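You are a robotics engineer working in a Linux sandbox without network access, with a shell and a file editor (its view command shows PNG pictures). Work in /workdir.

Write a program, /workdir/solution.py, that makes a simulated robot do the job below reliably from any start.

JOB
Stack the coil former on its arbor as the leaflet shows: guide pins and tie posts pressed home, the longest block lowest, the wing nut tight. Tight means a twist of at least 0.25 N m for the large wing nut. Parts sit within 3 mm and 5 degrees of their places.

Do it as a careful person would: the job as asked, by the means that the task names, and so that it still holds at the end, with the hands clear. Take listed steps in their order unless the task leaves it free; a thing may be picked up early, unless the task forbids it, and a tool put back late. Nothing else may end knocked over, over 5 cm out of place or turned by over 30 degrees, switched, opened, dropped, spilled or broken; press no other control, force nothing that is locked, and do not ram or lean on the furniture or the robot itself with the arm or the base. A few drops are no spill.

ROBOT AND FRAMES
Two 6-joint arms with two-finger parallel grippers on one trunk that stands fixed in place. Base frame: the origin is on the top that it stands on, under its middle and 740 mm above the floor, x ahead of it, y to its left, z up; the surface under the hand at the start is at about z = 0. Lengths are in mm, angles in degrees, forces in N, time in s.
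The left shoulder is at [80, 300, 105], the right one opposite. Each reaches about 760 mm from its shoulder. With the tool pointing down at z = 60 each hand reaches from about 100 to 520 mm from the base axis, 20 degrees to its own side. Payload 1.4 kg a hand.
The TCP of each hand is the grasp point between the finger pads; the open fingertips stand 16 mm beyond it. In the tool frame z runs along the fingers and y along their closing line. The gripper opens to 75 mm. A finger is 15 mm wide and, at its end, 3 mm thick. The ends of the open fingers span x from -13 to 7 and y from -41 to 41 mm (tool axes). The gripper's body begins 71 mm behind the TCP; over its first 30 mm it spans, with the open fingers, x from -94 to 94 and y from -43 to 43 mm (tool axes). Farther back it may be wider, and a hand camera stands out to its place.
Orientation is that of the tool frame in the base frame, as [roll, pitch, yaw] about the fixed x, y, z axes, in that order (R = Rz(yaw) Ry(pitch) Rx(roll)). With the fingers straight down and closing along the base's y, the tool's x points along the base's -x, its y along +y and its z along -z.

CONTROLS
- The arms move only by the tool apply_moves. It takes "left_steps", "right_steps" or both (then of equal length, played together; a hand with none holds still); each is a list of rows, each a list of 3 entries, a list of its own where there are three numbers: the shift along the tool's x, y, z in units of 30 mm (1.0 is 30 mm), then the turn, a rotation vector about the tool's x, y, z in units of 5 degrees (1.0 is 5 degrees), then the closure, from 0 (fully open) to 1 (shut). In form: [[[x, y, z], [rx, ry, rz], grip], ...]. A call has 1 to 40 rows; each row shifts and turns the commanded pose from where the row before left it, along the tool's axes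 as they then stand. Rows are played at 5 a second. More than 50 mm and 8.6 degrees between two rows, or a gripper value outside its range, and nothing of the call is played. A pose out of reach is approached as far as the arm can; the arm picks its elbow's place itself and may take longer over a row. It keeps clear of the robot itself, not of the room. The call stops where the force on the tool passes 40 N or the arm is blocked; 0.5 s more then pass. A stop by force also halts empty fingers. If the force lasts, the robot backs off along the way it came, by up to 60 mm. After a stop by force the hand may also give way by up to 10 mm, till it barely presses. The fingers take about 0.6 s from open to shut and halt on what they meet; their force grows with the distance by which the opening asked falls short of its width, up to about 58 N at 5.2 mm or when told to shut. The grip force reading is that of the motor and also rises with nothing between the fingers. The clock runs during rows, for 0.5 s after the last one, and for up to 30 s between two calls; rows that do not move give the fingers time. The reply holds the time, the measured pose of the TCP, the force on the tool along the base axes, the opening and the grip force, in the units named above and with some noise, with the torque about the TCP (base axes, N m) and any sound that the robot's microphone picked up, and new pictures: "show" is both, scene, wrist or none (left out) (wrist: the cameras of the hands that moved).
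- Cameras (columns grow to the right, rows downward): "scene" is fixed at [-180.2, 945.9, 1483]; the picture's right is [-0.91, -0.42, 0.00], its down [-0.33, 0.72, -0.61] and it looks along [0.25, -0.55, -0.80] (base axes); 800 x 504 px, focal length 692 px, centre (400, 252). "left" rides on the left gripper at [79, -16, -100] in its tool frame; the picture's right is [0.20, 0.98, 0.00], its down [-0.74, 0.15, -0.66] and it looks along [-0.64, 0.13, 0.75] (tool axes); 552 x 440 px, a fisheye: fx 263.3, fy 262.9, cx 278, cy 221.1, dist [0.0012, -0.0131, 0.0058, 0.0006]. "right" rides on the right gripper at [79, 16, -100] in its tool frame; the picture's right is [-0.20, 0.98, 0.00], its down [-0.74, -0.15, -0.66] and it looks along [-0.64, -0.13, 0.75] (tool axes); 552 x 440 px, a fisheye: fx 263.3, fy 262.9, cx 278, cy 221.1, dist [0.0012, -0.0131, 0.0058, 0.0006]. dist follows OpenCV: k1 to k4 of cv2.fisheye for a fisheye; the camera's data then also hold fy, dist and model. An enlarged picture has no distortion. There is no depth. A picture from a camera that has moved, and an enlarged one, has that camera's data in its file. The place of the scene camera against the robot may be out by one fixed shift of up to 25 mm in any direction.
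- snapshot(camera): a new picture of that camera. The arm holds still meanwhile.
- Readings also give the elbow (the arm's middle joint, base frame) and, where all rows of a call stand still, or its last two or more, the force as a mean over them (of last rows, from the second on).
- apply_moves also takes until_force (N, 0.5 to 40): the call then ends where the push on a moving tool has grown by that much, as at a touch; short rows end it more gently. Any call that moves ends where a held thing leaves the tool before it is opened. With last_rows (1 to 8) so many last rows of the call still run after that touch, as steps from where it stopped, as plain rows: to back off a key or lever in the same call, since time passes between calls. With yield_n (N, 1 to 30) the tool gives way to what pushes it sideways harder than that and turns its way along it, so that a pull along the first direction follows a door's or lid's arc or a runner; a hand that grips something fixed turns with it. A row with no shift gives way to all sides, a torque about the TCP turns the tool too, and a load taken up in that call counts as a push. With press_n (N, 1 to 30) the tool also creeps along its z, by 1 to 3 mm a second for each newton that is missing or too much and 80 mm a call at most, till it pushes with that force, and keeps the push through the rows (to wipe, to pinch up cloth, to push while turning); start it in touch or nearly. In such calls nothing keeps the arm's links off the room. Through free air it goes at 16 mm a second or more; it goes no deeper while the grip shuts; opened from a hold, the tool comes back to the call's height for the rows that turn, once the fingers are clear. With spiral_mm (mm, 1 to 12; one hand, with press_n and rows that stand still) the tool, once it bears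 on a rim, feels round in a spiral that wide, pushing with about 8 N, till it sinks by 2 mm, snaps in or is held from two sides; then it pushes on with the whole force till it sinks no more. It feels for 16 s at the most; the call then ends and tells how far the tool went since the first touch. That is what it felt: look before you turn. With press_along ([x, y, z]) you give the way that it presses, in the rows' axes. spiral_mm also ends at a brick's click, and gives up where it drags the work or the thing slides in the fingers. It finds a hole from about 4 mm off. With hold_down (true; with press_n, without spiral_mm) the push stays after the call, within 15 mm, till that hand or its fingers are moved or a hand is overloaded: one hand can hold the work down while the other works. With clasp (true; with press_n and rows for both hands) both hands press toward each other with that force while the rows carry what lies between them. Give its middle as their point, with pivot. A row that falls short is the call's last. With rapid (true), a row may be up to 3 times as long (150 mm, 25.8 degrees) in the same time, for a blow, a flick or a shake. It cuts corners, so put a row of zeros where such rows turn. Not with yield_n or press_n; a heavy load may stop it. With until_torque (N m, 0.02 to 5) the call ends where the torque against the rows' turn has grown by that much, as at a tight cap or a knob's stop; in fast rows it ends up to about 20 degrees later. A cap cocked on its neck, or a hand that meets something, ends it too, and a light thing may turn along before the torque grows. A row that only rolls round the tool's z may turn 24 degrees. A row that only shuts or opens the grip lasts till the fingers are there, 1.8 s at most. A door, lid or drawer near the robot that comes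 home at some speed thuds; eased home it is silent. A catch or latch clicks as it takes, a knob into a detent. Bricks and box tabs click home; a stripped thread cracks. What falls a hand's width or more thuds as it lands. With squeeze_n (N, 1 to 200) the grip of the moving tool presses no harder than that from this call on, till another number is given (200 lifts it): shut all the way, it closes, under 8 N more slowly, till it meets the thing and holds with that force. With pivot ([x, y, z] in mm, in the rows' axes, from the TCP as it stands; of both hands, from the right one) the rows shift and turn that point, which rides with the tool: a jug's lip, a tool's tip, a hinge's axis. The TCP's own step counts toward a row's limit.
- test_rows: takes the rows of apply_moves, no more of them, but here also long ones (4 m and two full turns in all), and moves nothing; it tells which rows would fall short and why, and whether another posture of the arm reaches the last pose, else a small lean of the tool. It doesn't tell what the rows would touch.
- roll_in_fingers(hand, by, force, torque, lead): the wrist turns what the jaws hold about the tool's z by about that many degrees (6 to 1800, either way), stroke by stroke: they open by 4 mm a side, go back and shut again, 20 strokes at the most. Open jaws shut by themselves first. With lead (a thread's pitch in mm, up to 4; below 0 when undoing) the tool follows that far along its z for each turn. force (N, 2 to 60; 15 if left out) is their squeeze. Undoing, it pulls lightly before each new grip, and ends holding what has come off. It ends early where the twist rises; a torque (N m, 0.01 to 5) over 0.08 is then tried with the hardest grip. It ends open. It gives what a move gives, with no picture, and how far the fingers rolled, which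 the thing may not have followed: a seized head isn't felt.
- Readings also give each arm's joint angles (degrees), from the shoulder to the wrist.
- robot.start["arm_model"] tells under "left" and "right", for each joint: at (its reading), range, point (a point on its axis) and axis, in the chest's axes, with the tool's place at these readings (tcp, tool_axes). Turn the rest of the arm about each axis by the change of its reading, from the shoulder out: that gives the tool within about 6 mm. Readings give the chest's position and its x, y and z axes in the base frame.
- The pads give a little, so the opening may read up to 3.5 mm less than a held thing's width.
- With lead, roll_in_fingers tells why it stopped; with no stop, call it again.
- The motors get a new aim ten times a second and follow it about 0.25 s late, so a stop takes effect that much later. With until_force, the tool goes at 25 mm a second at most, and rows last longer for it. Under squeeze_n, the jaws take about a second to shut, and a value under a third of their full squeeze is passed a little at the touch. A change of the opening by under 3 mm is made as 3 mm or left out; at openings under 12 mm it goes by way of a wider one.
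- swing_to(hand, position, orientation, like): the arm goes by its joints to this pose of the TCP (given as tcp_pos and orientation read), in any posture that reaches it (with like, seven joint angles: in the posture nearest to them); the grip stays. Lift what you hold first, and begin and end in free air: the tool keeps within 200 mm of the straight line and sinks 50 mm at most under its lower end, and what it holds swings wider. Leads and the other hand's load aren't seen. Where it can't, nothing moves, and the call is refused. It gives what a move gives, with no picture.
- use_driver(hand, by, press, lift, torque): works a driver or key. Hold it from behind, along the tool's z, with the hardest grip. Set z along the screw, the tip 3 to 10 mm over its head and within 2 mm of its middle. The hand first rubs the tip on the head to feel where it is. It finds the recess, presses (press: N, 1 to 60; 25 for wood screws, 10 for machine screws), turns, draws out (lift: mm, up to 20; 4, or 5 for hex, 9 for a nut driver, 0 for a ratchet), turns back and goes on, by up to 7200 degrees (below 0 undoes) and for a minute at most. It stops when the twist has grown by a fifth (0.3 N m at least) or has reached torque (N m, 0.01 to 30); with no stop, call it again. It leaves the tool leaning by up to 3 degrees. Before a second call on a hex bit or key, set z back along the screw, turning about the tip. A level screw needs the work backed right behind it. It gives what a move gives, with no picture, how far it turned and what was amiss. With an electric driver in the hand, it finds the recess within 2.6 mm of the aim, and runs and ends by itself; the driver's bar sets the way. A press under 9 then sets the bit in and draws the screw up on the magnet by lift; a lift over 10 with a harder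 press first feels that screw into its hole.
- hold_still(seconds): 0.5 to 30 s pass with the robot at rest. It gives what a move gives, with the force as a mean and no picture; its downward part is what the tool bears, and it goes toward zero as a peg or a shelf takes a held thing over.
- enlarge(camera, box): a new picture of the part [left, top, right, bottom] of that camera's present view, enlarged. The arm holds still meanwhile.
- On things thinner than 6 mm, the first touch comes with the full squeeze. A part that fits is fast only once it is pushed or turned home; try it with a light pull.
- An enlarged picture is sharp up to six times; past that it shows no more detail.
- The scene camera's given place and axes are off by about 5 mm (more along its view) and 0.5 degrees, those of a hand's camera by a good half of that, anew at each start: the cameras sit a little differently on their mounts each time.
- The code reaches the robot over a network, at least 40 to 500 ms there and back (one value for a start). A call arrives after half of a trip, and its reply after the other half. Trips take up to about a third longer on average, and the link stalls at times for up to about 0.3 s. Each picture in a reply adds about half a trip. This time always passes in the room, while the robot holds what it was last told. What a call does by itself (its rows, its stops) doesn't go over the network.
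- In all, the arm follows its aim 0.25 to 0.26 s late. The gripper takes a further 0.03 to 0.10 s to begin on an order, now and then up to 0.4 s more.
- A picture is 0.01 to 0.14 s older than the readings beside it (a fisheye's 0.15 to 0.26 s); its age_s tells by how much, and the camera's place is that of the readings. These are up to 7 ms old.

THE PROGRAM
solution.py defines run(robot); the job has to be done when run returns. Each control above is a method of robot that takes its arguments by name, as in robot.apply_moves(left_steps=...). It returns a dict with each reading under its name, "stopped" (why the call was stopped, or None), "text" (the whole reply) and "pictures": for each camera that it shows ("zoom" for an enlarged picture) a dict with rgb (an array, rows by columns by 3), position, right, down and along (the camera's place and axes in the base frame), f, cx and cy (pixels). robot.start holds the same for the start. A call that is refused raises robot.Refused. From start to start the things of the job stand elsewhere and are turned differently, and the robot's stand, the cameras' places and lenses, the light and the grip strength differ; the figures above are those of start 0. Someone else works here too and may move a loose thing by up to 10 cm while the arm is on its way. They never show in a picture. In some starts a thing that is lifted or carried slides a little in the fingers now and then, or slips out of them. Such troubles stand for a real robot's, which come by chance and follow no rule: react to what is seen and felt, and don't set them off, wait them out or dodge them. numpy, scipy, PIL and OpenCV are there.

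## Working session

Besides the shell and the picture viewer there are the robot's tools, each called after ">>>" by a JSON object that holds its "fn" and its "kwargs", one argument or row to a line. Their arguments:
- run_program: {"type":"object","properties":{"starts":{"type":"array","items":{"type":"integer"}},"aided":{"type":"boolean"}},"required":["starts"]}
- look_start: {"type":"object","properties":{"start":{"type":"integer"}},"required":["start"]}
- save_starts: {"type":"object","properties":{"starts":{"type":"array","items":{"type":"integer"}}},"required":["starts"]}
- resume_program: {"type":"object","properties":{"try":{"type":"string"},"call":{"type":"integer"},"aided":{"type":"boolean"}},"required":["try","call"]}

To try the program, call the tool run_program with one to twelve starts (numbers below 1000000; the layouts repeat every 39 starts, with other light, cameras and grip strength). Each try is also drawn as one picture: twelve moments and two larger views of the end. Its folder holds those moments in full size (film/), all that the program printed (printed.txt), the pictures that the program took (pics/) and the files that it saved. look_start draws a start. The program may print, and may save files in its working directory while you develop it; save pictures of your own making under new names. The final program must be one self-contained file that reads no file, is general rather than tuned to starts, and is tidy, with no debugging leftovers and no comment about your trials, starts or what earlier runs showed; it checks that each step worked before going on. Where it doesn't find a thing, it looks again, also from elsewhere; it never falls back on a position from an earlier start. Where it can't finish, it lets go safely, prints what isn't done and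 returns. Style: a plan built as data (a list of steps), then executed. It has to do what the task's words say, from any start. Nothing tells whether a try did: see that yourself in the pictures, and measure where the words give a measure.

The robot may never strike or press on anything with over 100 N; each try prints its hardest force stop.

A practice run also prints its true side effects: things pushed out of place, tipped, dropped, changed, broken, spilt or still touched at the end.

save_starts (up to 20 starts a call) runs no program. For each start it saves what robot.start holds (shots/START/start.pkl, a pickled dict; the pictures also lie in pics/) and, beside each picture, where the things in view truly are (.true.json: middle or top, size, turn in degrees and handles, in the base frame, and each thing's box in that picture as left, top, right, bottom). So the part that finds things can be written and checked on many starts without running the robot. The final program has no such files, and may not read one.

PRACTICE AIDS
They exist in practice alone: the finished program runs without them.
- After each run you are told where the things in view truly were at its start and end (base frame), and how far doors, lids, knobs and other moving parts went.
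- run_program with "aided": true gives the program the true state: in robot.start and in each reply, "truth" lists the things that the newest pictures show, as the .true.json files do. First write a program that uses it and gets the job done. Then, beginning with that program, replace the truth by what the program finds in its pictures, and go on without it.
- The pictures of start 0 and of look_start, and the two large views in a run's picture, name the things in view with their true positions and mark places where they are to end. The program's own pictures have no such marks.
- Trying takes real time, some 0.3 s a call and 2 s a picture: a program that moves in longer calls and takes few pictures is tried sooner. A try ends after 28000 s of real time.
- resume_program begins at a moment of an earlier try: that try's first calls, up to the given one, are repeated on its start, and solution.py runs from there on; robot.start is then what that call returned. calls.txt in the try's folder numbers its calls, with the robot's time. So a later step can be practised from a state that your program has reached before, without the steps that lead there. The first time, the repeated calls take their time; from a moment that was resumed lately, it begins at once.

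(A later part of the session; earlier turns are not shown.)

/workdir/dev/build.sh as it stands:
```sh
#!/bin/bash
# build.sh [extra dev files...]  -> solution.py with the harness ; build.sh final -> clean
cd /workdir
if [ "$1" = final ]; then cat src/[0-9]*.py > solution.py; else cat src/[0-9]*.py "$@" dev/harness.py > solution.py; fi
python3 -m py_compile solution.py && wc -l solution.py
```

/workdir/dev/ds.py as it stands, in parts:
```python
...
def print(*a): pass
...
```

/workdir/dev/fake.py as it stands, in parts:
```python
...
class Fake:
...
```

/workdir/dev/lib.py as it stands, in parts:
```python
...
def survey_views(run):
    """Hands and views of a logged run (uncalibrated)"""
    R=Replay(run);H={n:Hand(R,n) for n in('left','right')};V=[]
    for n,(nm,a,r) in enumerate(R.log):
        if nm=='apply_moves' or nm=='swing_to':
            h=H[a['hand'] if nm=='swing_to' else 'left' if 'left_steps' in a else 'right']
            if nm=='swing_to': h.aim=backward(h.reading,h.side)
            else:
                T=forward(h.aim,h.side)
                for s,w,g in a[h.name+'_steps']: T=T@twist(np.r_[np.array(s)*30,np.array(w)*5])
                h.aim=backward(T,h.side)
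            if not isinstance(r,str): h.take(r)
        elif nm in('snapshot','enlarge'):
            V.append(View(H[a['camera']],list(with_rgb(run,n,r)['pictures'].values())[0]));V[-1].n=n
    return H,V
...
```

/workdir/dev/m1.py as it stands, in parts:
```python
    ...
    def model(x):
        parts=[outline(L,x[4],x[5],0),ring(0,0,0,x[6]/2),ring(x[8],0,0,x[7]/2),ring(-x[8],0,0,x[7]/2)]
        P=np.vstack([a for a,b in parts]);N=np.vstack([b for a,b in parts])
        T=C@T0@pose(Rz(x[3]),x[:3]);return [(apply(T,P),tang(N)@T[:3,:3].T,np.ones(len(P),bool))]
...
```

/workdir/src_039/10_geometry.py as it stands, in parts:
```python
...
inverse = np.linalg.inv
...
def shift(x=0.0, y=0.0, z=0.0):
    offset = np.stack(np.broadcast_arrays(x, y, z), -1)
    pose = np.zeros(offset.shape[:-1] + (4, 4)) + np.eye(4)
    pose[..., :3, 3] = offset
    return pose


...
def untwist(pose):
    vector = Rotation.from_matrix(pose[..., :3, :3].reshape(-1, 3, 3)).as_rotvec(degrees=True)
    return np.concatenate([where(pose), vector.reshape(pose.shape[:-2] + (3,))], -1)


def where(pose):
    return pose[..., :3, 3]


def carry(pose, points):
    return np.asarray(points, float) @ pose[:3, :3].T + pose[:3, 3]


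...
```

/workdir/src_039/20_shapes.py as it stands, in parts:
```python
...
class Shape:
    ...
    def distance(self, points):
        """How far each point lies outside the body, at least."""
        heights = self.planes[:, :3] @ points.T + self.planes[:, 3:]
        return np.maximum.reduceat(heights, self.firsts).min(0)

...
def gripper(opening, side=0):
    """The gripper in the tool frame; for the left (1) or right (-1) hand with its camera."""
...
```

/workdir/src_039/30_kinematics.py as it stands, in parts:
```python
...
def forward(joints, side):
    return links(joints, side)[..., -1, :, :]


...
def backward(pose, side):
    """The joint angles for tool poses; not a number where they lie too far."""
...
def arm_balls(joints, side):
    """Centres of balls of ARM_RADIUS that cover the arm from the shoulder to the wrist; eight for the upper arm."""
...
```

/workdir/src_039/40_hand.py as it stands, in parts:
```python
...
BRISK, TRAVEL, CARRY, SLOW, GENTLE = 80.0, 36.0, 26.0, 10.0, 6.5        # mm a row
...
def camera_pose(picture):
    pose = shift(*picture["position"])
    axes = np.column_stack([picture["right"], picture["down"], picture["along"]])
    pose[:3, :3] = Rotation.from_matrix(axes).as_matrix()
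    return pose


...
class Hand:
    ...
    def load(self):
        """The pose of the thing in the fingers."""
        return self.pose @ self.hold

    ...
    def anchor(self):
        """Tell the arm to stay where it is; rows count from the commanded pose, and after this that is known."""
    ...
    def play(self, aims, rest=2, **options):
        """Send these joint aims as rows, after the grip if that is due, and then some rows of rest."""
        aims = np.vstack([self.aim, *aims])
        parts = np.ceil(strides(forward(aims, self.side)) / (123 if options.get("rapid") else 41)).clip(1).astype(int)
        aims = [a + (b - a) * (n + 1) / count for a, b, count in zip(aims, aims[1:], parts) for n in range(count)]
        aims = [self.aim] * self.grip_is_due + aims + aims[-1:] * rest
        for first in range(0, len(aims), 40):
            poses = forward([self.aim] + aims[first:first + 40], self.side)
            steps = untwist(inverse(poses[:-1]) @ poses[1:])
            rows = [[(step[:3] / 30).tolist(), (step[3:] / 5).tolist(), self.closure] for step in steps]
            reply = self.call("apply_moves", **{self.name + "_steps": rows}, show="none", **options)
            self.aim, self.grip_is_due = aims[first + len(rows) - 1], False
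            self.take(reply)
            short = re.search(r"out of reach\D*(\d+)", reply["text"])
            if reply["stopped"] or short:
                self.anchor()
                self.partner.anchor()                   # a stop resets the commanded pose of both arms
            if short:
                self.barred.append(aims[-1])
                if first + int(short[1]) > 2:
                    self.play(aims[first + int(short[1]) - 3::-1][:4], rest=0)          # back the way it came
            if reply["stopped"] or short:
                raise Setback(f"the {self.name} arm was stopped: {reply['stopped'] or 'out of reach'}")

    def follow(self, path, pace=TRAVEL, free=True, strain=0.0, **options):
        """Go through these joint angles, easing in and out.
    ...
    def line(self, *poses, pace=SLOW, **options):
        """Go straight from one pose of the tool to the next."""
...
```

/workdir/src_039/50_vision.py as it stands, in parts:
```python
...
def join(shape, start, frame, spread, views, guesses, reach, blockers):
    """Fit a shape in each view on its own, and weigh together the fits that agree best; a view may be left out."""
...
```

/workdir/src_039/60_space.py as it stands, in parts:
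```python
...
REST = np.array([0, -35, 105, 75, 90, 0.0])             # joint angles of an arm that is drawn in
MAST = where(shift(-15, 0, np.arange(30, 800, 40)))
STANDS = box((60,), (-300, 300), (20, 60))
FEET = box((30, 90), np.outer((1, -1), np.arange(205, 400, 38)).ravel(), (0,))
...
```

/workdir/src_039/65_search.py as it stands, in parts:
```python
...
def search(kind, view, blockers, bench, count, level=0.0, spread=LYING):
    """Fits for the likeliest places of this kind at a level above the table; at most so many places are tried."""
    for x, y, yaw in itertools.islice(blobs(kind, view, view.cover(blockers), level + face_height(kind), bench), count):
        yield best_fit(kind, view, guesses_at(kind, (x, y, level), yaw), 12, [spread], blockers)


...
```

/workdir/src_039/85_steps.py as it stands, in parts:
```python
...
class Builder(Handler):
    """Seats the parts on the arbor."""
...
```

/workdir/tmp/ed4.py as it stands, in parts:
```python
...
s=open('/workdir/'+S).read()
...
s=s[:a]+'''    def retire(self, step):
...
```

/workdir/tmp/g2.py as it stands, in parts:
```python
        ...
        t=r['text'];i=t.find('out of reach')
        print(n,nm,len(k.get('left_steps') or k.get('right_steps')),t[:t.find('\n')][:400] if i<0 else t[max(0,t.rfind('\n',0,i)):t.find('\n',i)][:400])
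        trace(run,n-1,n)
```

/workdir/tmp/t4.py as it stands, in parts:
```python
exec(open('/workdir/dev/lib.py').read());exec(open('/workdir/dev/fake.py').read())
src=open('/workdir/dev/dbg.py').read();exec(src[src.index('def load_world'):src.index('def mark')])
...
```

View /workdir/tmp/s.png

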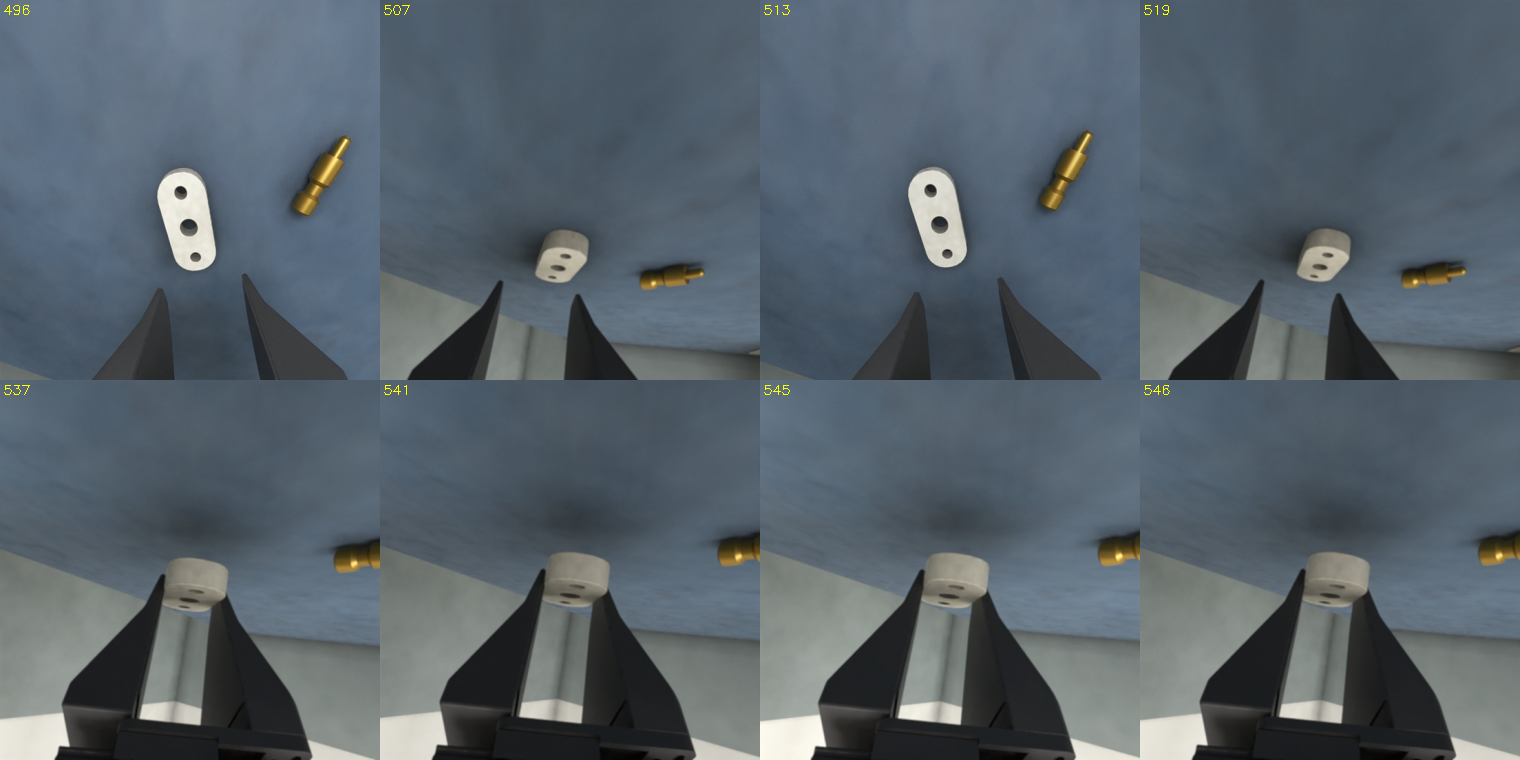

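```bash
cd /workdir; export OMP_NUM_THREADS=1; cat > tmp/t5.py <<'E'
exec(open('/workdir/dev/lib.py').read());exec(open('/workdir/dev/fake.py').read())
F=Fake(2);W=Builder(F);h=W.hands[0];W.floor=0
for run,n,op in(('587',389,45),('623',496,45),('623',507,45),('623',537,28),('623',545,28)):
    P=camera_pose(json.load(open(f'/workdir/runs/039_start{run}/pics/{n}_zoom.json')))
    for dz in (0,-40) if n<530 else (0,):
      T=shift(z=dz)@P@inverse(h.model.mount);q=backward(T,1)
      g=gripper(op,1);arm=arm_balls(q,1);back=inverse(T);o=arm_balls(REST,-1)
      print(run,n,dz,where(T).round(),q.round(1),'mast',g.distance(carry(back,MAST)).min().round(),'stands',g.distance(carry(back,STANDS)).min().round(),'feet',g.distance(carry(back,FEET)).min().round(),'own',g.distance(carry(back,arm[:8])).min().round(),'other',g.distance(carry(back,o)).min().round(),'arm-mast',cdist(arm,MAST).min().round(),'low',carry(T,g.corners)[:,2].min().round())
print(F.start['text'][:1500]);print(F.start.keys())
import collections
for d in sorted(glob.glob('/workdir/runs/03[0-2]*/notes.txt')):
    N=[int(l.split()[0]) for l in open(d) if 'out of reach' in l]
    if N:
        L=pickle.load(open(d[:-9]+'log.pkl','rb'))
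        for i,(nm,a,r) in enumerate(L):
            if not isinstance(r,str) and 'out of reach' in r['text']: print(d[14:26],i,len(a.get('left_steps',a.get('right_steps',[]))),r['text'][:330].replace('\n',' '))
            if isinstance(r,str): print(d[14:26],i,r[:300])
E
timeout 100 python3 tmp/t5.py; grep -n "^def gripper" -B3 -A22 src/*.py | cut -c1-170; grep -n "def get_ready" -A32 src/70_world.py
```

```text
587 389 0 [160.  51.  56.] [ 81.5 -11.7 134.1  39.2 124.9  65.2] mast 52.0 stands 146.0 feet 97.0 own 118.0 other 261.0 arm-mast 133.0 low 38.0
587 389 -40 [160.  51.  16.] [ 81.5  -7.5 140.6  28.5 124.9  65.2] mast 55.0 stands 135.0 feet 84.0 own 122.0 other 255.0 arm-mast 133.0 low -2.0
623 496 0 [ 289. -233.   59.] [66.1  nan  nan  nan 88.4  3. ] mast 241.0 stands 189.0 feet 136.0 own nan other 166.0 arm-mast nan low 42.0
623 496 -40 [ 289. -233.   19.] [66.1  nan  nan  nan 88.4  3. ] mast 241.0 stands 184.0 feet 120.0 own nan other 154.0 arm-mast nan low 2.0
623 507 0 [ 243. -225.   61.] [ 75.2  41.3  69.6  32.2 111.3  26.4] mast 144.0 stands 121.0 feet 55.0 own 206.0 other 104.0 arm-mast 150.0 low 44.0
623 507 -40 [ 243. -225.   21.] [ 75.2  43.2  75.5  24.3 111.3  26.4] mast 144.0 stands 113.0 feet 55.0 own 226.0 other 97.0 arm-mast 150.0 low 4.0
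623 537 0 [ 256. -237.   60.] [ 74.2  42.5  68.9  28.2 110.8  23.1] mast 146.0 stands 128.0 feet 60.0 own 226.0 other 111.0 arm-mast 155.0 low 44.0
623 545 0 [ 256. -236.   60.] [ 74.2  42.5  69.   28.2 110.5  21.8] mast 145.0 stands 131.0 feet 64.0 own 228.0 other 113.0 arm-mast 155.0 low 44.0
t: 0.0
left_tcp_pos: [397.3, 294.5, 114.0]
left_orientation: [-179.4, -0.7, -179.7]
left_ft_force: [0.0, 0.2, -0.4]
left_torque: [-0.01, 0.0, 0.01]
left_grip_width: 75.0
left_grasp_force: 0.1
left_joint angles: [0.6, 25.1, 0.0, 76.4, 79.2, 89.4, 0.9]
left_elbow: [191.9, 298.9, 344.1]
right_tcp_pos: [397.6, -294.6, 121.5]
right_orientation: [179.3, -1.4, 179.7]
right_ft_force: [0.7, 0.2, 0.3]
right_torque: [-0.03, 0.04, -0.01]
right_grip_width: 75.0
right_grasp_force: 0.1
right_joint angles: [0.5, 26.0, 0.0, 73.6, 81.7, 89.3, 0.8]
right_elbow: [196.0, -299.1, 342.1]
chest position: [0.1, 0.1, 105.1]
chest axes: [[1.0, 0.0, 0.0], [0.0, 1.0, 0.0], [0.0, 0.0, 1.0]]
dict_keys(['stopped', 'text', 't', 'left_tcp_pos', 'left_orientation', 'left_ft_force', 'left_torque', 'left_grip_width', 'left_grasp_force', 'left_joint angles', 'left_elbow', 'right_tcp_pos', 'right_orientation', 'right_ft_force', 'right_torque', 'right_grip_width', 'right_grasp_force', 'right_joint angles', 'right_elbow', 'chest position', 'chest axes', 'pictures', 'arm_model'])
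src/20_shapes.py-106-
src/20_shapes.py-107-
src/20_shapes.py-108-@functools.lru_cache(maxsize=None)
src/20_shapes.py:109:def gripper(opening, side=0):
src/20_shapes.py-110-    """The gripper in the tool frame; for the left (1) or right (-1) hand with its camera."""
src/20_shapes.py-111-    pieces = fingers(opening, 3) + [box((-95, 11), (-44, 44), (-94, -71)), box((-73, -11), (-31, 31), (-170, -94))]
src/20_shapes.py-112-    if side:
src/20_shapes.py-113-        pieces += [box((72, 104), (-16 * side - 15, -16 * side + 15), (-119, -86)),
src/20_shapes.py-114-                   np.vstack([box((-11, -10), (-12, 12), (-134, -112)), box((80, 81), (-24, 24), (-124, -106))])]
src/20_shapes.py-115-    return Shape(pieces, step=8, spacing=10)
src/20_shapes.py-116-
src/20_shapes.py-117-
137:    def get_ready(self):
138-        """Calibrate both arms, and find the leaflet, which leans back behind the arbor, and the parts."""
139-        left, right = self.hands
140-        for hand in self.hands:
141-            hand.anchor()
142-            self.sight_fingers(View(hand, hand.first_picture))
143-        self.park(right)
144-        views = self.calibrate(left, [self.find_arbor(left)])
145-        self.park(left)
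146-        views += self.calibrate(right, [])
147-        self.things.remove(self.all(UNSEEN)[0])
148-        for view in views:
149-            view.pose = view.hand.model.camera(view.joints)
150-        starts = [shift(*where(self.arbor.pose)[:2]) @ shift(x, y) @ turn(Y, 30)
151-                  for x in (170, 190, 210) for y in range(-100, 101, 25)]
152-        fits = [fit(LEAFLET.shape, start, shift(*where(start)), (20, 20, 1, 0.3, 1, 5), views, self.bodies(),
153-                    (12, 10, 7, 4, 2)) for start in starts]
154-        self.things.append(Thing(LEAFLET, best_of(fits).pose))
155-        self.find_lost()
156-
157-    # -- finding the loose things
158-
159-    def locate(self, kind, pose, view, blockers, enough=0.55):
160-        """The fit for a thing that should be at this pose, or failing that near it, if the view bears that out."""
161-        middle, fits, fallen = shift(*carry(pose, kind.shape.middle)), [], self.last_seen is not None
162-        spreads = [LYING, LEANING] if fallen else [LYING]
163-        for reach, turns, rises in ((6, (-5, 0, 5), 0), (20, range(-24, 25, 6), (-6, 0, 6))):
164-            guesses = list(about(middle, *grid(turns, rises)) @ pose)
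165-            if kind is NUT:
166-                guesses += guesses_at(kind, (*where(middle)[:2], bottom(kind, pose)), fallen=fallen)
167-            fits.append(best_fit(kind, view, guesses, reach, spreads, blockers, 6 if kind is NUT else 3))
168-            if fits[0].support > 0.7:
169-                break
```

```bash
cd /workdir; cat > tmp/exp3.py <<'E'

WALL_LIMIT=25000
if os.path.exists('/workdir/tmp/EXPERIMENT') if (os:=__import__('os')) else 0:
  WALL_LIMIT=110
  def run(robot):
    W=Builder(robot);W.floor=0;L,R=W.hands
    def say(tag,n=1):
        for nm,a,r in REC.log[-n:]: print(tag,nm,(r if isinstance(r,str) else r['text'].split('left_tcp_pos')[0])[:700].replace('\n',' '))
    def rows(poses):
        st=untwist(inverse(poses[:-1])@poses[1:]);return [[(s[:3]/30).tolist(),(s[3:]/5).tolist(),L.closure] for s in st]
    def test(tag,*poses):
        t=time.time();r=robot.test_rows(left_steps=rows(np.array([forward(L.aim,1),*poses])));print('TEST',tag,round(time.time()-t,2),list(r) if tag=='stay' else '',r['text'][:500].replace('\n',' '))
    def do(tag,f):
        n=len(REC.log)
        try: f()
        except Setback as e: print('SB',e);say(tag,len(REC.log)-n)
        print(tag,where(L.reading).round(),(L.aim-L.joints).round(1),L.anchored)
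    for h in W.hands: h.anchor()
    L.closure=.4
    R.follow([REST]);L.follow([REST])
    first=[t for t in robot.start['truth'] if 'white' in t['name']][0]['centre'][1]>0
    q=np.array([81.5,-11.7,134.1,39.2,124.9,65.2] if first else [75.2,41.3,69.6,32.2,111.3,26.4]);T=forward(q,1)
    do('up',lambda:L.follow([REST+[q[0],0,0,0,0,0],backward(shift(z=150)@T,1)]))
    test('stay',forward(L.aim,1))
    for dx in (0,-10,-20,-30): test(f'down{dx}',*shift(dx,0,np.array([120,80,40,20,0,-20,-40]))@T)
    for dx in (0,-6,-12,-18):
        do(f'hover{dx}',lambda:L.line(shift(dx)@T))
        do('down',lambda:L.line(shift(dx,0,-36)@T,pace=GENTLE))
        if L.barred: break
    do('anchor',L.anchor);say('anchor')
    P=forward(L.aim,1)
    for d in ((0,0,0),(2,0,0),(0,0,2),(10,0,0),(0,0,10),(30,0,0),(0,0,30),(-10,0,0)): test(str(d),shift(*d)@P)
    do('lift',lambda:L.line(shift(z=60)@T))
E
touch tmp/EXPERIMENT; dev/build.sh tmp/exp3.py
```

```text
2447 solution.py
```

>>> {"fn": "run_program", "kwargs": {
  "starts": [587,623],
  "aided": true
}}

```text
start 587: the program ran to its end; ended at 37 s after 27 calls; force stops 0; side effects: none; picture: runs/040_start587/film.png
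truly, at the start (base frame, mm): cheek plate middle [288.0, 420.0, 17.0], turned 21.0 degrees; red former block middle [128.0, -102.0, 6.0], turned -137.0 degrees; cheek plate middle [319.0, 338.0, 17.0], turned 21.0 degrees; yellow former block middle [464.0, 103.0, 6.0], turned -104.0 degrees; cheek plate middle [351.0, 256.0, 17.0], turned 21.0 degrees; green former block middle [274.0, -394.0, 6.0], turned 49.0 degrees; cheek plate middle [418.0, 471.0, 17.0], turned 21.0 degrees; blue former block middle [440.0, -247.0, 6.0], turned -152.0 degrees; cheek plate middle [450.0, 389.0, 17.0], turned 21.0 degrees; white former block middle [164.0, 56.0, 6.0], turned -13.0 degrees; cheek plate middle [482.0, 307.0, 17.0], turned 21.0 degrees; guide pin middle [476.0, -67.0, 59.0], turned -122.0 degrees; guide pin middle [518.0, -93.0, 59.0], turned -122.0 degrees; brass tie post middle [269.0, -119.0, 7.0], turned 27.0 degrees; brass tie post middle [154.0, -194.0, 7.0], turned -98.0 degrees; large wing nut middle [463.0, 4.0, 11.0], turned 13.0 degrees
truly, at the end (base frame, mm): cheek plate middle [288.0, 420.0, 17.0], turned 21.0 degrees; red former block middle [128.0, -102.0, 6.0], turned -137.0 degrees; cheek plate middle [319.0, 338.0, 17.0], turned 21.0 degrees; yellow former block middle [464.0, 103.0, 6.0], turned -104.0 degrees; cheek plate middle [351.0, 256.0, 17.0], turned 21.0 degrees; green former block middle [274.0, -394.0, 6.0], turned 49.0 degrees; cheek plate middle [418.0, 471.0, 17.0], turned 21.0 degrees; blue former block middle [440.0, -247.0, 6.0], turned -152.0 degrees; cheek plate middle [450.0, 389.0, 17.0], turned 21.0 degrees; cheek plate middle [482.0, 307.0, 17.0], turned 21.0 degrees; guide pin middle [476.0, -67.0, 59.0], turned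 -122.0 degrees; guide pin middle [518.0, -93.0, 59.0], turned -122.0 degrees; brass tie post middle [269.0, -119.0, 7.0], turned 27.0 degrees; brass tie post middle [154.0, -194.0, 7.0], turned -98.0 degrees; large wing nut middle [463.0, 4.0, 11.0], turned 13.0 degrees; post block middle [280.0, 10.0, 8.0], turned -90.0 degrees
27 37s lift [160.  51. 116.] [-0.7 -0.8 -0.9  0.6 -0.9 -0.9] True | setbacks 0 | wall 19 cpu 0

start 623: the program ran to its end; ended at 7 s after 4 calls; force stops 0; side effects: none; picture: runs/040_start623/film.png
truly, at the start (base frame, mm): cheek plate middle [319.0, 545.0, 17.0], turned -5.0 degrees; red former block middle [498.0, -168.0, 6.0], turned -44.0 degrees; cheek plate middle [312.0, 458.0, 17.0], turned -5.0 degrees; yellow former block middle [432.0, -274.0, 6.0], turned -21.0 degrees; cheek plate middle [304.0, 370.0, 17.0], turned -5.0 degrees; green former block middle [356.0, -30.0, 6.0], turned 65.0 degrees; cheek plate middle [459.0, 533.0, 17.0], turned -5.0 degrees; blue former block middle [202.0, -115.0, 6.0], turned 130.0 degrees; cheek plate middle [451.0, 445.0, 17.0], turned -5.0 degrees; white former block middle [266.0, -217.0, 6.0], turned -40.0 degrees; cheek plate middle [443.0, 358.0, 17.0], turned -5.0 degrees; guide pin middle [455.0, 64.0, 59.0], turned -98.0 degrees; guide pin middle [505.0, 56.0, 59.0], turned -98.0 degrees; brass tie post middle [248.0, 268.0, 7.0], turned -39.0 degrees; brass tie post middle [319.0, 138.0, 6.0], turned -48.0 degrees; large wing nut middle [133.0, 10.0, 11.0], turned -175.0 degrees
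truly, at the end (base frame, mm): cheek plate middle [319.0, 545.0, 17.0], turned -5.0 degrees; red former block middle [498.0, -168.0, 6.0], turned -44.0 degrees; cheek plate middle [312.0, 458.0, 17.0], turned -5.0 degrees; yellow former block middle [432.0, -274.0, 6.0], turned -21.0 degrees; cheek plate middle [304.0, 370.0, 17.0], turned -5.0 degrees; green former block middle [356.0, -30.0, 6.0], turned 65.0 degrees; cheek plate middle [459.0, 533.0, 17.0], turned -5.0 degrees; blue former block middle [202.0, -115.0, 6.0], turned 130.0 degrees; cheek plate middle [451.0, 445.0, 17.0], turned -5.0 degrees; white former block middle [266.0, -217.0, 6.0], turned -40.0 degrees; cheek plate middle [443.0, 358.0, 17.0], turned -5.0 degrees; guide pin middle [455.0, 64.0, 59.0], turned -98.0 degrees; guide pin middle [505.0, 56.0, 59.0], turned -98.0 degrees; brass tie post middle [248.0, 268.0, 7.0], turned -39.0 degrees; brass tie post middle [319.0, 138.0, 6.0], turned -48.0 degrees; large wing nut middle [133.0, 10.0, 11.0], turned -175.0 degrees
  r = _umath_linalg.det(a, signature=signature)
CRASH
4 7s Traceback (most recent call last):
  File "solution.py", line 2442, in run
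    try: _run(REC)
         ~~~~^^^^^
  File "solution.py", line 2398, in run
   | setbacks 0 | wall 3 cpu 0
```

```bash
cd /workdir; cat runs/040_start587/notes.txt runs/040_start623/notes.txt | cut -c1-620
```

```text
5 14s up [158.  49. 207.] [ 0.1  0.3 -0.6 -1.   0.9  0.5] True
6 14s TEST stay 0.36 ['stopped', 'text', 'every row is in reach', 'truth', 'pictures'] every row is in reach
7 14s TEST down0 0.17  left hand would fall short: row 7 (row 7: the arm would meet the robot's body; short by 6.0 mm and 0.0 degrees; no clear posture reaches the last pose from here; it does with the tool turned by [-12.0, 2.0, -9.0] degrees about the base axes)
8 14s TEST down-10 0.16  left hand would fall short: row 7 (row 7: the arm would meet the robot's body; short by 9.0 mm and 0.0 degrees; no clear posture reaches the last pose from here; it does with the tool turned by [-12.0, 2.0, -9.0] degrees about the base axes)
9 14s TEST down-20 0.18  left hand would fall short: row 7 (row 7: the arm would meet the robot's body; short by 10.0 mm and 0.0 degrees; no clear posture reaches the last pose from here; it does with the tool turned by [-12.0, 2.0, -9.0] degrees about the base axes)
10 14s TEST down-30 0.18  left hand would fall short: row 7 (row 7: the arm would meet the robot's body; short by 11.0 mm and 0.0 degrees; no clear posture reaches the last pose from here; it does with the tool turned by [-12.0, 2.0, -9.0] degrees about the base axes)
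11 20s hover0 [161.  50.  58.] [-0.7  0.7  0.8 -0.9  0.6 -0.7] True
12 22s down [160.  51.  20.] [-0.7  0.6  0.8 -1.1 -1.  -0.6] True
13 25s hover-6 [153.  51.  55.] [ 0.4 -0.7 -1.3  1.   1.   0.8] True
17 31s SB the left arm was stopped: out of reach
17 31s down apply_moves t: 27.0 
17 31s down swing_to t: 28.0 
17 31s down swing_to t: 29.1 
17 31s down apply_moves t: 30.7 
17 31s down [152.  54.  37.] [ 0.2 -0.5 -1.3  1.3  0.8  0.4] True
18 32s anchor [152.  56.  36.] [ 0.2 -0.1  0.  -0.4  0.1  0. ] True
18 32s anchor swing_to t: 31.7 
19 32s TEST (0, 0, 0) 0.16  every row is in reach
20 32s TEST (2, 0, 0) 0.16  every row is in reach
21 32s TEST (0, 0, 2) 0.17  every row is in reach
22 32s TEST (10, 0, 0) 0.16  every row is in reach
23 32s TEST (0, 0, 10) 0.16  every row is in reach
24 32s TEST (30, 0, 0) 0.16  every row is in reach
25 32s TEST (0, 0, 30) 0.16  every row is in reach
26 32s TEST (-10, 0, 0) 0.16  every row is in reach
27 37s lift [160.  51. 116.] [-0.7 -0.8 -0.9  0.6 -0.9 -0.9] True
4 7s Traceback (most recent call last):
  File "solution.py", line 2442, in run
    try: _run(REC)
         ~~~~^^^^^
  File "solution.py", line 2398, in run
    do('up',lambda:L.follow([REST+[q[0],0,0,0,0,0],backward(shift(z=150)@T,1)]))
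    ~~^^^^^^^^^^^^^^^^^^^^^^^^^^^^^^^^^^^^^^^^^^^^^^^^^^^^^^^^^^^^^^^^^^^^^^^^^^
  File "solution.py", line 2390, in do
    try: f()
         ~^^
  File "solution.py", line 2398, in <lambda>
    do('up',lambda:L.follow([REST+[q[0],0,0,0,0,0],backward(shift(z=150)@T,1)]))
                   ~~~~~~~~^^^^^^^^^^^^^^^^^^^^^^^^^^^^^^^^^^^^^^^^^^^^^^^^^^^^
  File "solution.py", line 467, in follow
    length = np.concatenate([[0], np.cumsum(strides(forward(path, self.side)))]) + 1e-6 * np.arange(len(path))
                                            ~~~~~~~^^^^^^^^^^^^^^^^^^^^^^^^^^
  File "solution.py", line 363, in strides
    steps = untwist(inverse(poses[:-1]) @ poses[1:])
  File "solution.py", line 73, in untwist
    vector = Rotation.from_matrix(pose[..., :3, :3].reshape(-1, 3, 3)).as_rotvec(degrees=True)
             ~~~~~~~~~~~~~~~~~~~~^^^^^^^^^^^^^^^^^^^^^^^^^^^^^^^^^^^^^
  File "scipy/spatial/transform/_rotation.pyx", line 1159, in scipy.spatial.transform._rotation.Rotation.from_matrix
    u, s, vh = gufunc(a, signature=signature)
               ~~~~~~^^^^^^^^^^^^^^^^^^^^^^^^
    raise LinAlgError("SVD did not converge")
numpy.linalg.LinAlgError: SVD did not converge
```

```bash
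cd /workdir; python3 - <<'E'
s=open('tmp/exp3.py').read()
s=s[:s.index("    do('up'")]+'''    do('up',lambda:L.follow([REST+[q[0],0,0,0,0,0],q+[0,-15,0,0,0,0]]))
    def probe():
        P=forward(L.aim,1);out=[]
        for d in ((0,0,0),(2,0,0),(0,0,2),(0,0,-2),(8,0,0),(0,0,8),(0,8,0),(0,-8,0),(-8,0,0),(0,0,-8),(25,0,0),(0,0,25),(0,25,0),(0,-25,0),(-25,0,0)):
            t=robot.test_rows(left_steps=rows(np.array([P,shift(*d)@P])))['text'];m=re.search(r'row 1: (.*?); short by ([\\d.]+)',t);out.append((d,(m[1][-22:],m[2]) if m else 'ok' if 'every row' in t else t[:200]))
        print('PROBE',out)
    if first:
        do('hover',lambda:L.line(T))
        do('down',lambda:L.line(shift(0,0,-34)@T,pace=GENTLE))
        for z in range(35,50):
            do('more',lambda:L.line(shift(0,0,-z)@T,pace=GENTLE))
            if L.barred: break
    else:
        for dx in (0,-5,-10,-15):
            do('hover',lambda:L.line(shift(dx)@T))
            if L.barred: break
            do('down',lambda:L.line(shift(dx+12,-10,-20)@T,shift(dx+12,-10,-32)@T,pace=GENTLE))
            if L.barred: break
            do('lift',lambda:L.line(shift(z=40)@L.pose))
            if L.barred: break
    probe()
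    for n in range(2):
        do('relax',L.relax)
        do('lift',lambda:L.line(shift(z=30)@L.pose))
    probe()
'''
s=s.replace("r['text'].split('left_tcp_pos')[0])[:700]","' '.join(l for l in r['text'].splitlines() if not re.match('left_|right_|chest|t:',l)))[:500]")
open('tmp/exp3.py','w').write(s)
E
dev/build.sh tmp/exp3.py
```

```text
2461 solution.py
```

>>> {"fn": "run_program", "kwargs": {
  "starts": [587,623],
  "aided": true
}}

```text
start 587: the program ran to its end; ended at 61 s after 59 calls; force stops 0; side effects: none; picture: runs/041_start587/film.png
truly, at the start (base frame, mm): cheek plate middle [288.0, 420.0, 17.0], turned 21.0 degrees; red former block middle [128.0, -102.0, 6.0], turned -137.0 degrees; cheek plate middle [319.0, 338.0, 17.0], turned 21.0 degrees; yellow former block middle [464.0, 103.0, 6.0], turned -104.0 degrees; cheek plate middle [351.0, 256.0, 17.0], turned 21.0 degrees; green former block middle [274.0, -394.0, 6.0], turned 49.0 degrees; cheek plate middle [418.0, 471.0, 17.0], turned 21.0 degrees; blue former block middle [440.0, -247.0, 6.0], turned -152.0 degrees; cheek plate middle [450.0, 389.0, 17.0], turned 21.0 degrees; white former block middle [164.0, 56.0, 6.0], turned -13.0 degrees; cheek plate middle [482.0, 307.0, 17.0], turned 21.0 degrees; guide pin middle [476.0, -67.0, 59.0], turned -122.0 degrees; guide pin middle [518.0, -93.0, 59.0], turned -122.0 degrees; brass tie post middle [269.0, -119.0, 7.0], turned 27.0 degrees; brass tie post middle [154.0, -194.0, 7.0], turned -98.0 degrees; large wing nut middle [463.0, 4.0, 11.0], turned 13.0 degrees
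truly, at the end (base frame, mm): cheek plate middle [288.0, 420.0, 17.0], turned 21.0 degrees; red former block middle [128.0, -102.0, 6.0], turned -137.0 degrees; cheek plate middle [319.0, 338.0, 17.0], turned 21.0 degrees; yellow former block middle [464.0, 103.0, 6.0], turned -104.0 degrees; cheek plate middle [351.0, 256.0, 17.0], turned 21.0 degrees; green former block middle [274.0, -394.0, 6.0], turned 49.0 degrees; cheek plate middle [418.0, 471.0, 17.0], turned 21.0 degrees; blue former block middle [440.0, -247.0, 6.0], turned -152.0 degrees; cheek plate middle [450.0, 389.0, 17.0], turned 21.0 degrees; cheek plate middle [482.0, 307.0, 17.0], turned 21.0 degrees; guide pin middle [476.0, -67.0, 59.0], turned -122.0 degrees; guide pin middle [518.0, -93.0, 59.0], turned -122.0 degrees; brass tie post middle [269.0, -119.0, 7.0], turned 27.0 degrees; brass tie post middle [154.0, -194.0, 7.0], turned -98.0 degrees; large wing nut middle [463.0, 4.0, 11.0], turned 13.0 degrees; post block middle [280.0, 10.0, 8.0], turned -90.0 degrees
59 57s PROBE [((0, 0, 0), 'ok'), ((2, 0, 0), 'ok'), ((0, 0, 2), 'ok'), ((0, 0, -2), 'ok'), ((8, 0, 0), 'ok'), ((0, 0, 8), 'ok'), ((0, 8, 0), 'ok'), ((0, -8, 0), | setbacks 0 | wall 32 cpu 0

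start 623: the program ran to its end; ended at 26 s after 43 calls; force stops 0; side effects: none; picture: runs/041_start623/film.png
truly, at the start (base frame, mm): cheek plate middle [319.0, 545.0, 17.0], turned -5.0 degrees; red former block middle [498.0, -168.0, 6.0], turned -44.0 degrees; cheek plate middle [312.0, 458.0, 17.0], turned -5.0 degrees; yellow former block middle [432.0, -274.0, 6.0], turned -21.0 degrees; cheek plate middle [304.0, 370.0, 17.0], turned -5.0 degrees; green former block middle [356.0, -30.0, 6.0], turned 65.0 degrees; cheek plate middle [459.0, 533.0, 17.0], turned -5.0 degrees; blue former block middle [202.0, -115.0, 6.0], turned 130.0 degrees; cheek plate middle [451.0, 445.0, 17.0], turned -5.0 degrees; white former block middle [266.0, -217.0, 6.0], turned -40.0 degrees; cheek plate middle [443.0, 358.0, 17.0], turned -5.0 degrees; guide pin middle [455.0, 64.0, 59.0], turned -98.0 degrees; guide pin middle [505.0, 56.0, 59.0], turned -98.0 degrees; brass tie post middle [248.0, 268.0, 7.0], turned -39.0 degrees; brass tie post middle [319.0, 138.0, 6.0], turned -48.0 degrees; large wing nut middle [133.0, 10.0, 11.0], turned -175.0 degrees
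truly, at the end (base frame, mm): cheek plate middle [319.0, 545.0, 17.0], turned -5.0 degrees; red former block middle [498.0, -168.0, 6.0], turned -44.0 degrees; cheek plate middle [312.0, 458.0, 17.0], turned -5.0 degrees; yellow former block middle [432.0, -274.0, 6.0], turned -21.0 degrees; cheek plate middle [304.0, 370.0, 17.0], turned -5.0 degrees; green former block middle [356.0, -30.0, 6.0], turned 65.0 degrees; cheek plate middle [459.0, 533.0, 17.0], turned -5.0 degrees; blue former block middle [202.0, -115.0, 6.0], turned 130.0 degrees; cheek plate middle [451.0, 445.0, 17.0], turned -5.0 degrees; white former block middle [266.0, -217.0, 6.0], turned -40.0 degrees; cheek plate middle [443.0, 358.0, 17.0], turned -5.0 degrees; guide pin middle [455.0, 64.0, 59.0], turned -98.0 degrees; guide pin middle [505.0, 56.0, 59.0], turned -98.0 degrees; brass tie post middle [248.0, 268.0, 7.0], turned -39.0 degrees; brass tie post middle [319.0, 138.0, 6.0], turned -48.0 degrees; large wing nut middle [133.0, 10.0, 11.0], turned -175.0 degrees
43 25s PROBE [((0, 0, 0), 'ok'), ((2, 0, 0), 'ok'), ((0, 0, 2), 'ok'), ((0, 0, -2), 'ok'), ((8, 0, 0), 'ok'), ((0, 0, 8), 'ok'), ((0, 8, 0), 'ok'), ((0, -8, 0), | setbacks 0 | wall 15 cpu 0
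```

```bash
cd /workdir; cat runs/041_start587/notes.txt runs/041_start623/notes.txt | cut -c1-900
```

```text
5 14s up [159.  45. 123.] [-0.1  0.5  1.2 -1.1  0.7  1. ] True
6 17s hover [161.  51.  58.] [-0.5  0.8 -0.9 -1.   0.6  0.5] True
7 19s down [161.  51.  23.] [-0.5  0.7  1.  -1.2 -0.8 -0.8] True
8 21s more [160.  51.  21.] [-0.5  0.6  0.9 -1.2 -0.9 -0.8] True
9 23s more [160.  51.  20.] [-0.6  0.5  0.9 -1.1 -0.9 -0.8] True
10 25s more [161.  51.  19.] [-0.5  0.5  1.  -1.3 -0.9 -0.9] True
11 27s more [161.  51.  19.] [-0.5  0.5  1.1 -1.6 -0.9 -0.9] True
12 28s more [160.  51.  18.] [-0.5  0.8  1.  -1.4 -0.8 -0.7] True
13 30s more [160.  51.  18.] [-0.6  0.9  1.1 -1.7 -0.8 -0.8] True
14 32s more [160.  51.  18.] [-0.6  1.   1.3 -2.1 -0.8 -0.8] True
15 34s more [160.  51.  18.] [-0.6  1.2  1.4 -2.4 -0.8 -0.8] True
16 36s more [160.  51.  18.] [-0.6  1.3  1.6 -2.8 -0.8 -0.8] True
17 38s more [160.  51.  18.] [-0.6  1.4  1.8 -3.1 -0.9 -0.7] True
18 40s more [160.  51.  18.] [-0.6  1.6  2.  -3.5 -0.9 -0.7] True
19 42s more [160.  51.  18.] [-0.5  1.8  2.1 -3.7 -0.8 -0.6] True
20 43s more [160.  51.  18.] [-0.5  2.   2.3 -4.  -0.8 -0.6] True
21 45s more [160.  51.  18.] [-0.6  2.2  2.5 -4.4 -0.8 -0.6] True
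23 47s REFUSED swing_to it found no way there; nothing moved
23 47s SB the left arm did not get where it was sent
23 47s more apply_moves left joints allow a turn about the tool's z of: [90.0, 0.0]
23 47s more swing_to REFUSED it found no way there; nothing moved
23 47s more [160.  51.  18.] [-0.2  0.   0.  -0.  -0.1 -0.1] False
38 47s PROBE [((0, 0, 0), 'ok'), ((2, 0, 0), 'ok'), ((0, 0, 2), 'ok'), ((0, 0, -2), 'ok'), ((8, 0, 0), 'ok'), ((0, 0, 8), 'ok'), ((0, 8, 0), 'ok'), ((0, -8, 0), (" meet the robot's body", '7.0')), ((-8, 0, 0), 'ok'), ((0, 0, -8), 'ok'), ((25, 0, 0), 'ok'), ((0, 0, 25), 'ok'), ((0, 25, 0), 'ok'), ((0, -25, 0), (" meet the robot's body", '23.0')), ((-25, 0, 0), (" meet the robot's body", '10.0'))]
38 47s relax [160.  51.  18.] [-0.2  0.   0.  -0.  -0.1 -0.1] False
40 53s REFUSED swing_to it found no way there; nothing moved
41 54s SB the left arm was stopped: out of reach
41 54s lift apply_moves left hand out of reach, approached as far as the arm can: row 1 (row 1: the arm would meet the robot's body; short by 5.0 mm and 0.0 degrees) left joints allow a turn about the tool's z of: [90.0, 0.0]
41 54s lift swing_to REFUSED it found no way there; nothing moved
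41 54s lift swing_to 
41 54s lift [160.  51.  18.] [-0. -0. -0.  0. -0.  0.] False
41 54s relax [160.  51.  18.] [-0. -0. -0.  0. -0.  0.] False
43 55s REFUSED swing_to it found no way there; nothing moved
44 57s SB the left arm was stopped: out of reach
44 57s lift apply_moves left hand out of reach, approached as far as the arm can: row 1 (row 1: the arm would meet the robot's body; short by 10.0 mm and 1.0 degrees) left joints allow a turn about the tool's z of: [90.0, 0.0]
44 57s lift swing_to REFUSED it found no way there; nothing moved
44 57s lift swing_to 
44 57s lift [160.  51.  18.] [ 0. -0. -0.  0.  0.  0.] False
59 57s PROBE [((0, 0, 0), 'ok'), ((2, 0, 0), 'ok'), ((0, 0, 2), 'ok'), ((0, 0, -2), 'ok'), ((8, 0, 0), 'ok'), ((0, 0, 8), 'ok'), ((0, 8, 0), 'ok'), ((0, -8, 0), (" meet the robot's body", '8.0')), ((-8, 0, 0), (" meet the robot's body", '8.0')), ((0, 0, -8), 'ok'), ((25, 0, 0), 'ok'), ((0, 0, 25), 'ok'), ((0, 25, 0), 'ok'), ((0, -25, 0), (" meet the robot's body", '25.0')), ((-25, 0, 0), (" meet the robot's body", '25.0'))]
5 13s up [ 238. -219.  199.] [ 0.2  1.1 -1.  -1.1  0.4  0.5] True
7 15s REFUSED swing_to it found no way there; nothing moved
8 15s REFUSED swing_to it found no way there; nothing moved
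9 17s SB the left arm was stopped: out of reach
9 17s hover apply_moves left hand out of reach, approached as far as the arm can: row 9 (row 9: the arm would meet the other arm; short by 5.0 mm and 1.0 degrees) left joints allow a turn about the tool's z of: [0.0, -90.0]
9 17s hover swing_to REFUSED it found no way there; nothing moved
9 17s hover swing_to REFUSED it found no way there; nothing moved
9 17s hover apply_moves left joints allow a turn about the tool's z of: [150.0, -90.0]
9 17s hover [ 242. -223.  127.] [ 0.9 -3.1 -0.  -0.2 -0.   0.2] False
24 17s PROBE [((0, 0, 0), 'ok'), ((2, 0, 0), 'ok'), ((0, 0, 2), 'ok'), ((0, 0, -2), 'ok'), ((8, 0, 0), 'ok'), ((0, 0, 8), 'ok'), ((0, 8, 0), 'ok'), ((0, -8, 0), 'ok'), ((-8, 0, 0), 'ok'), ((0, 0, -8), 'ok'), ((25, 0, 0), 'ok'), ((0, 0, 25), 'ok'), ((0, 25, 0), 'ok'), ((0, -25, 0), 'ok'), ((-25, 0, 0), 'ok')]
25 19s relax [ 244. -222.  126.] [ 0.5 -1.1 -0.2 -0.1 -0.1  0. ] False
26 22s lift [ 245. -222.  141.] [ 0.6  0.2 -2.   1.6  0.2  0.2] False
27 22s relax [ 245. -221.  140.] [ 0.2  0.3 -0.8  0.6  0.   0.1] False
28 25s lift [ 246. -220.  154.] [ 0.5  0.5 -2.8  1.6  0.3  0.1] False
43 25s PROBE [((0, 0, 0), 'ok'), ((2, 0, 0), 'ok'), ((0, 0, 2), 'ok'), ((0, 0, -2), 'ok'), ((8, 0, 0), 'ok'), ((0, 0, 8), 'ok'), ((0, 8, 0), 'ok'), ((0, -8, 0), 'ok'), ((-8, 0, 0), 'ok'), ((0, 0, -8), 'ok'), ((25, 0, 0), 'ok'), ((0, 0, 25), 'ok'), ((0, 25, 0), 'ok'), ((0, -25, 0), 'ok'), ((-25, 0, 0), 'ok')]
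```

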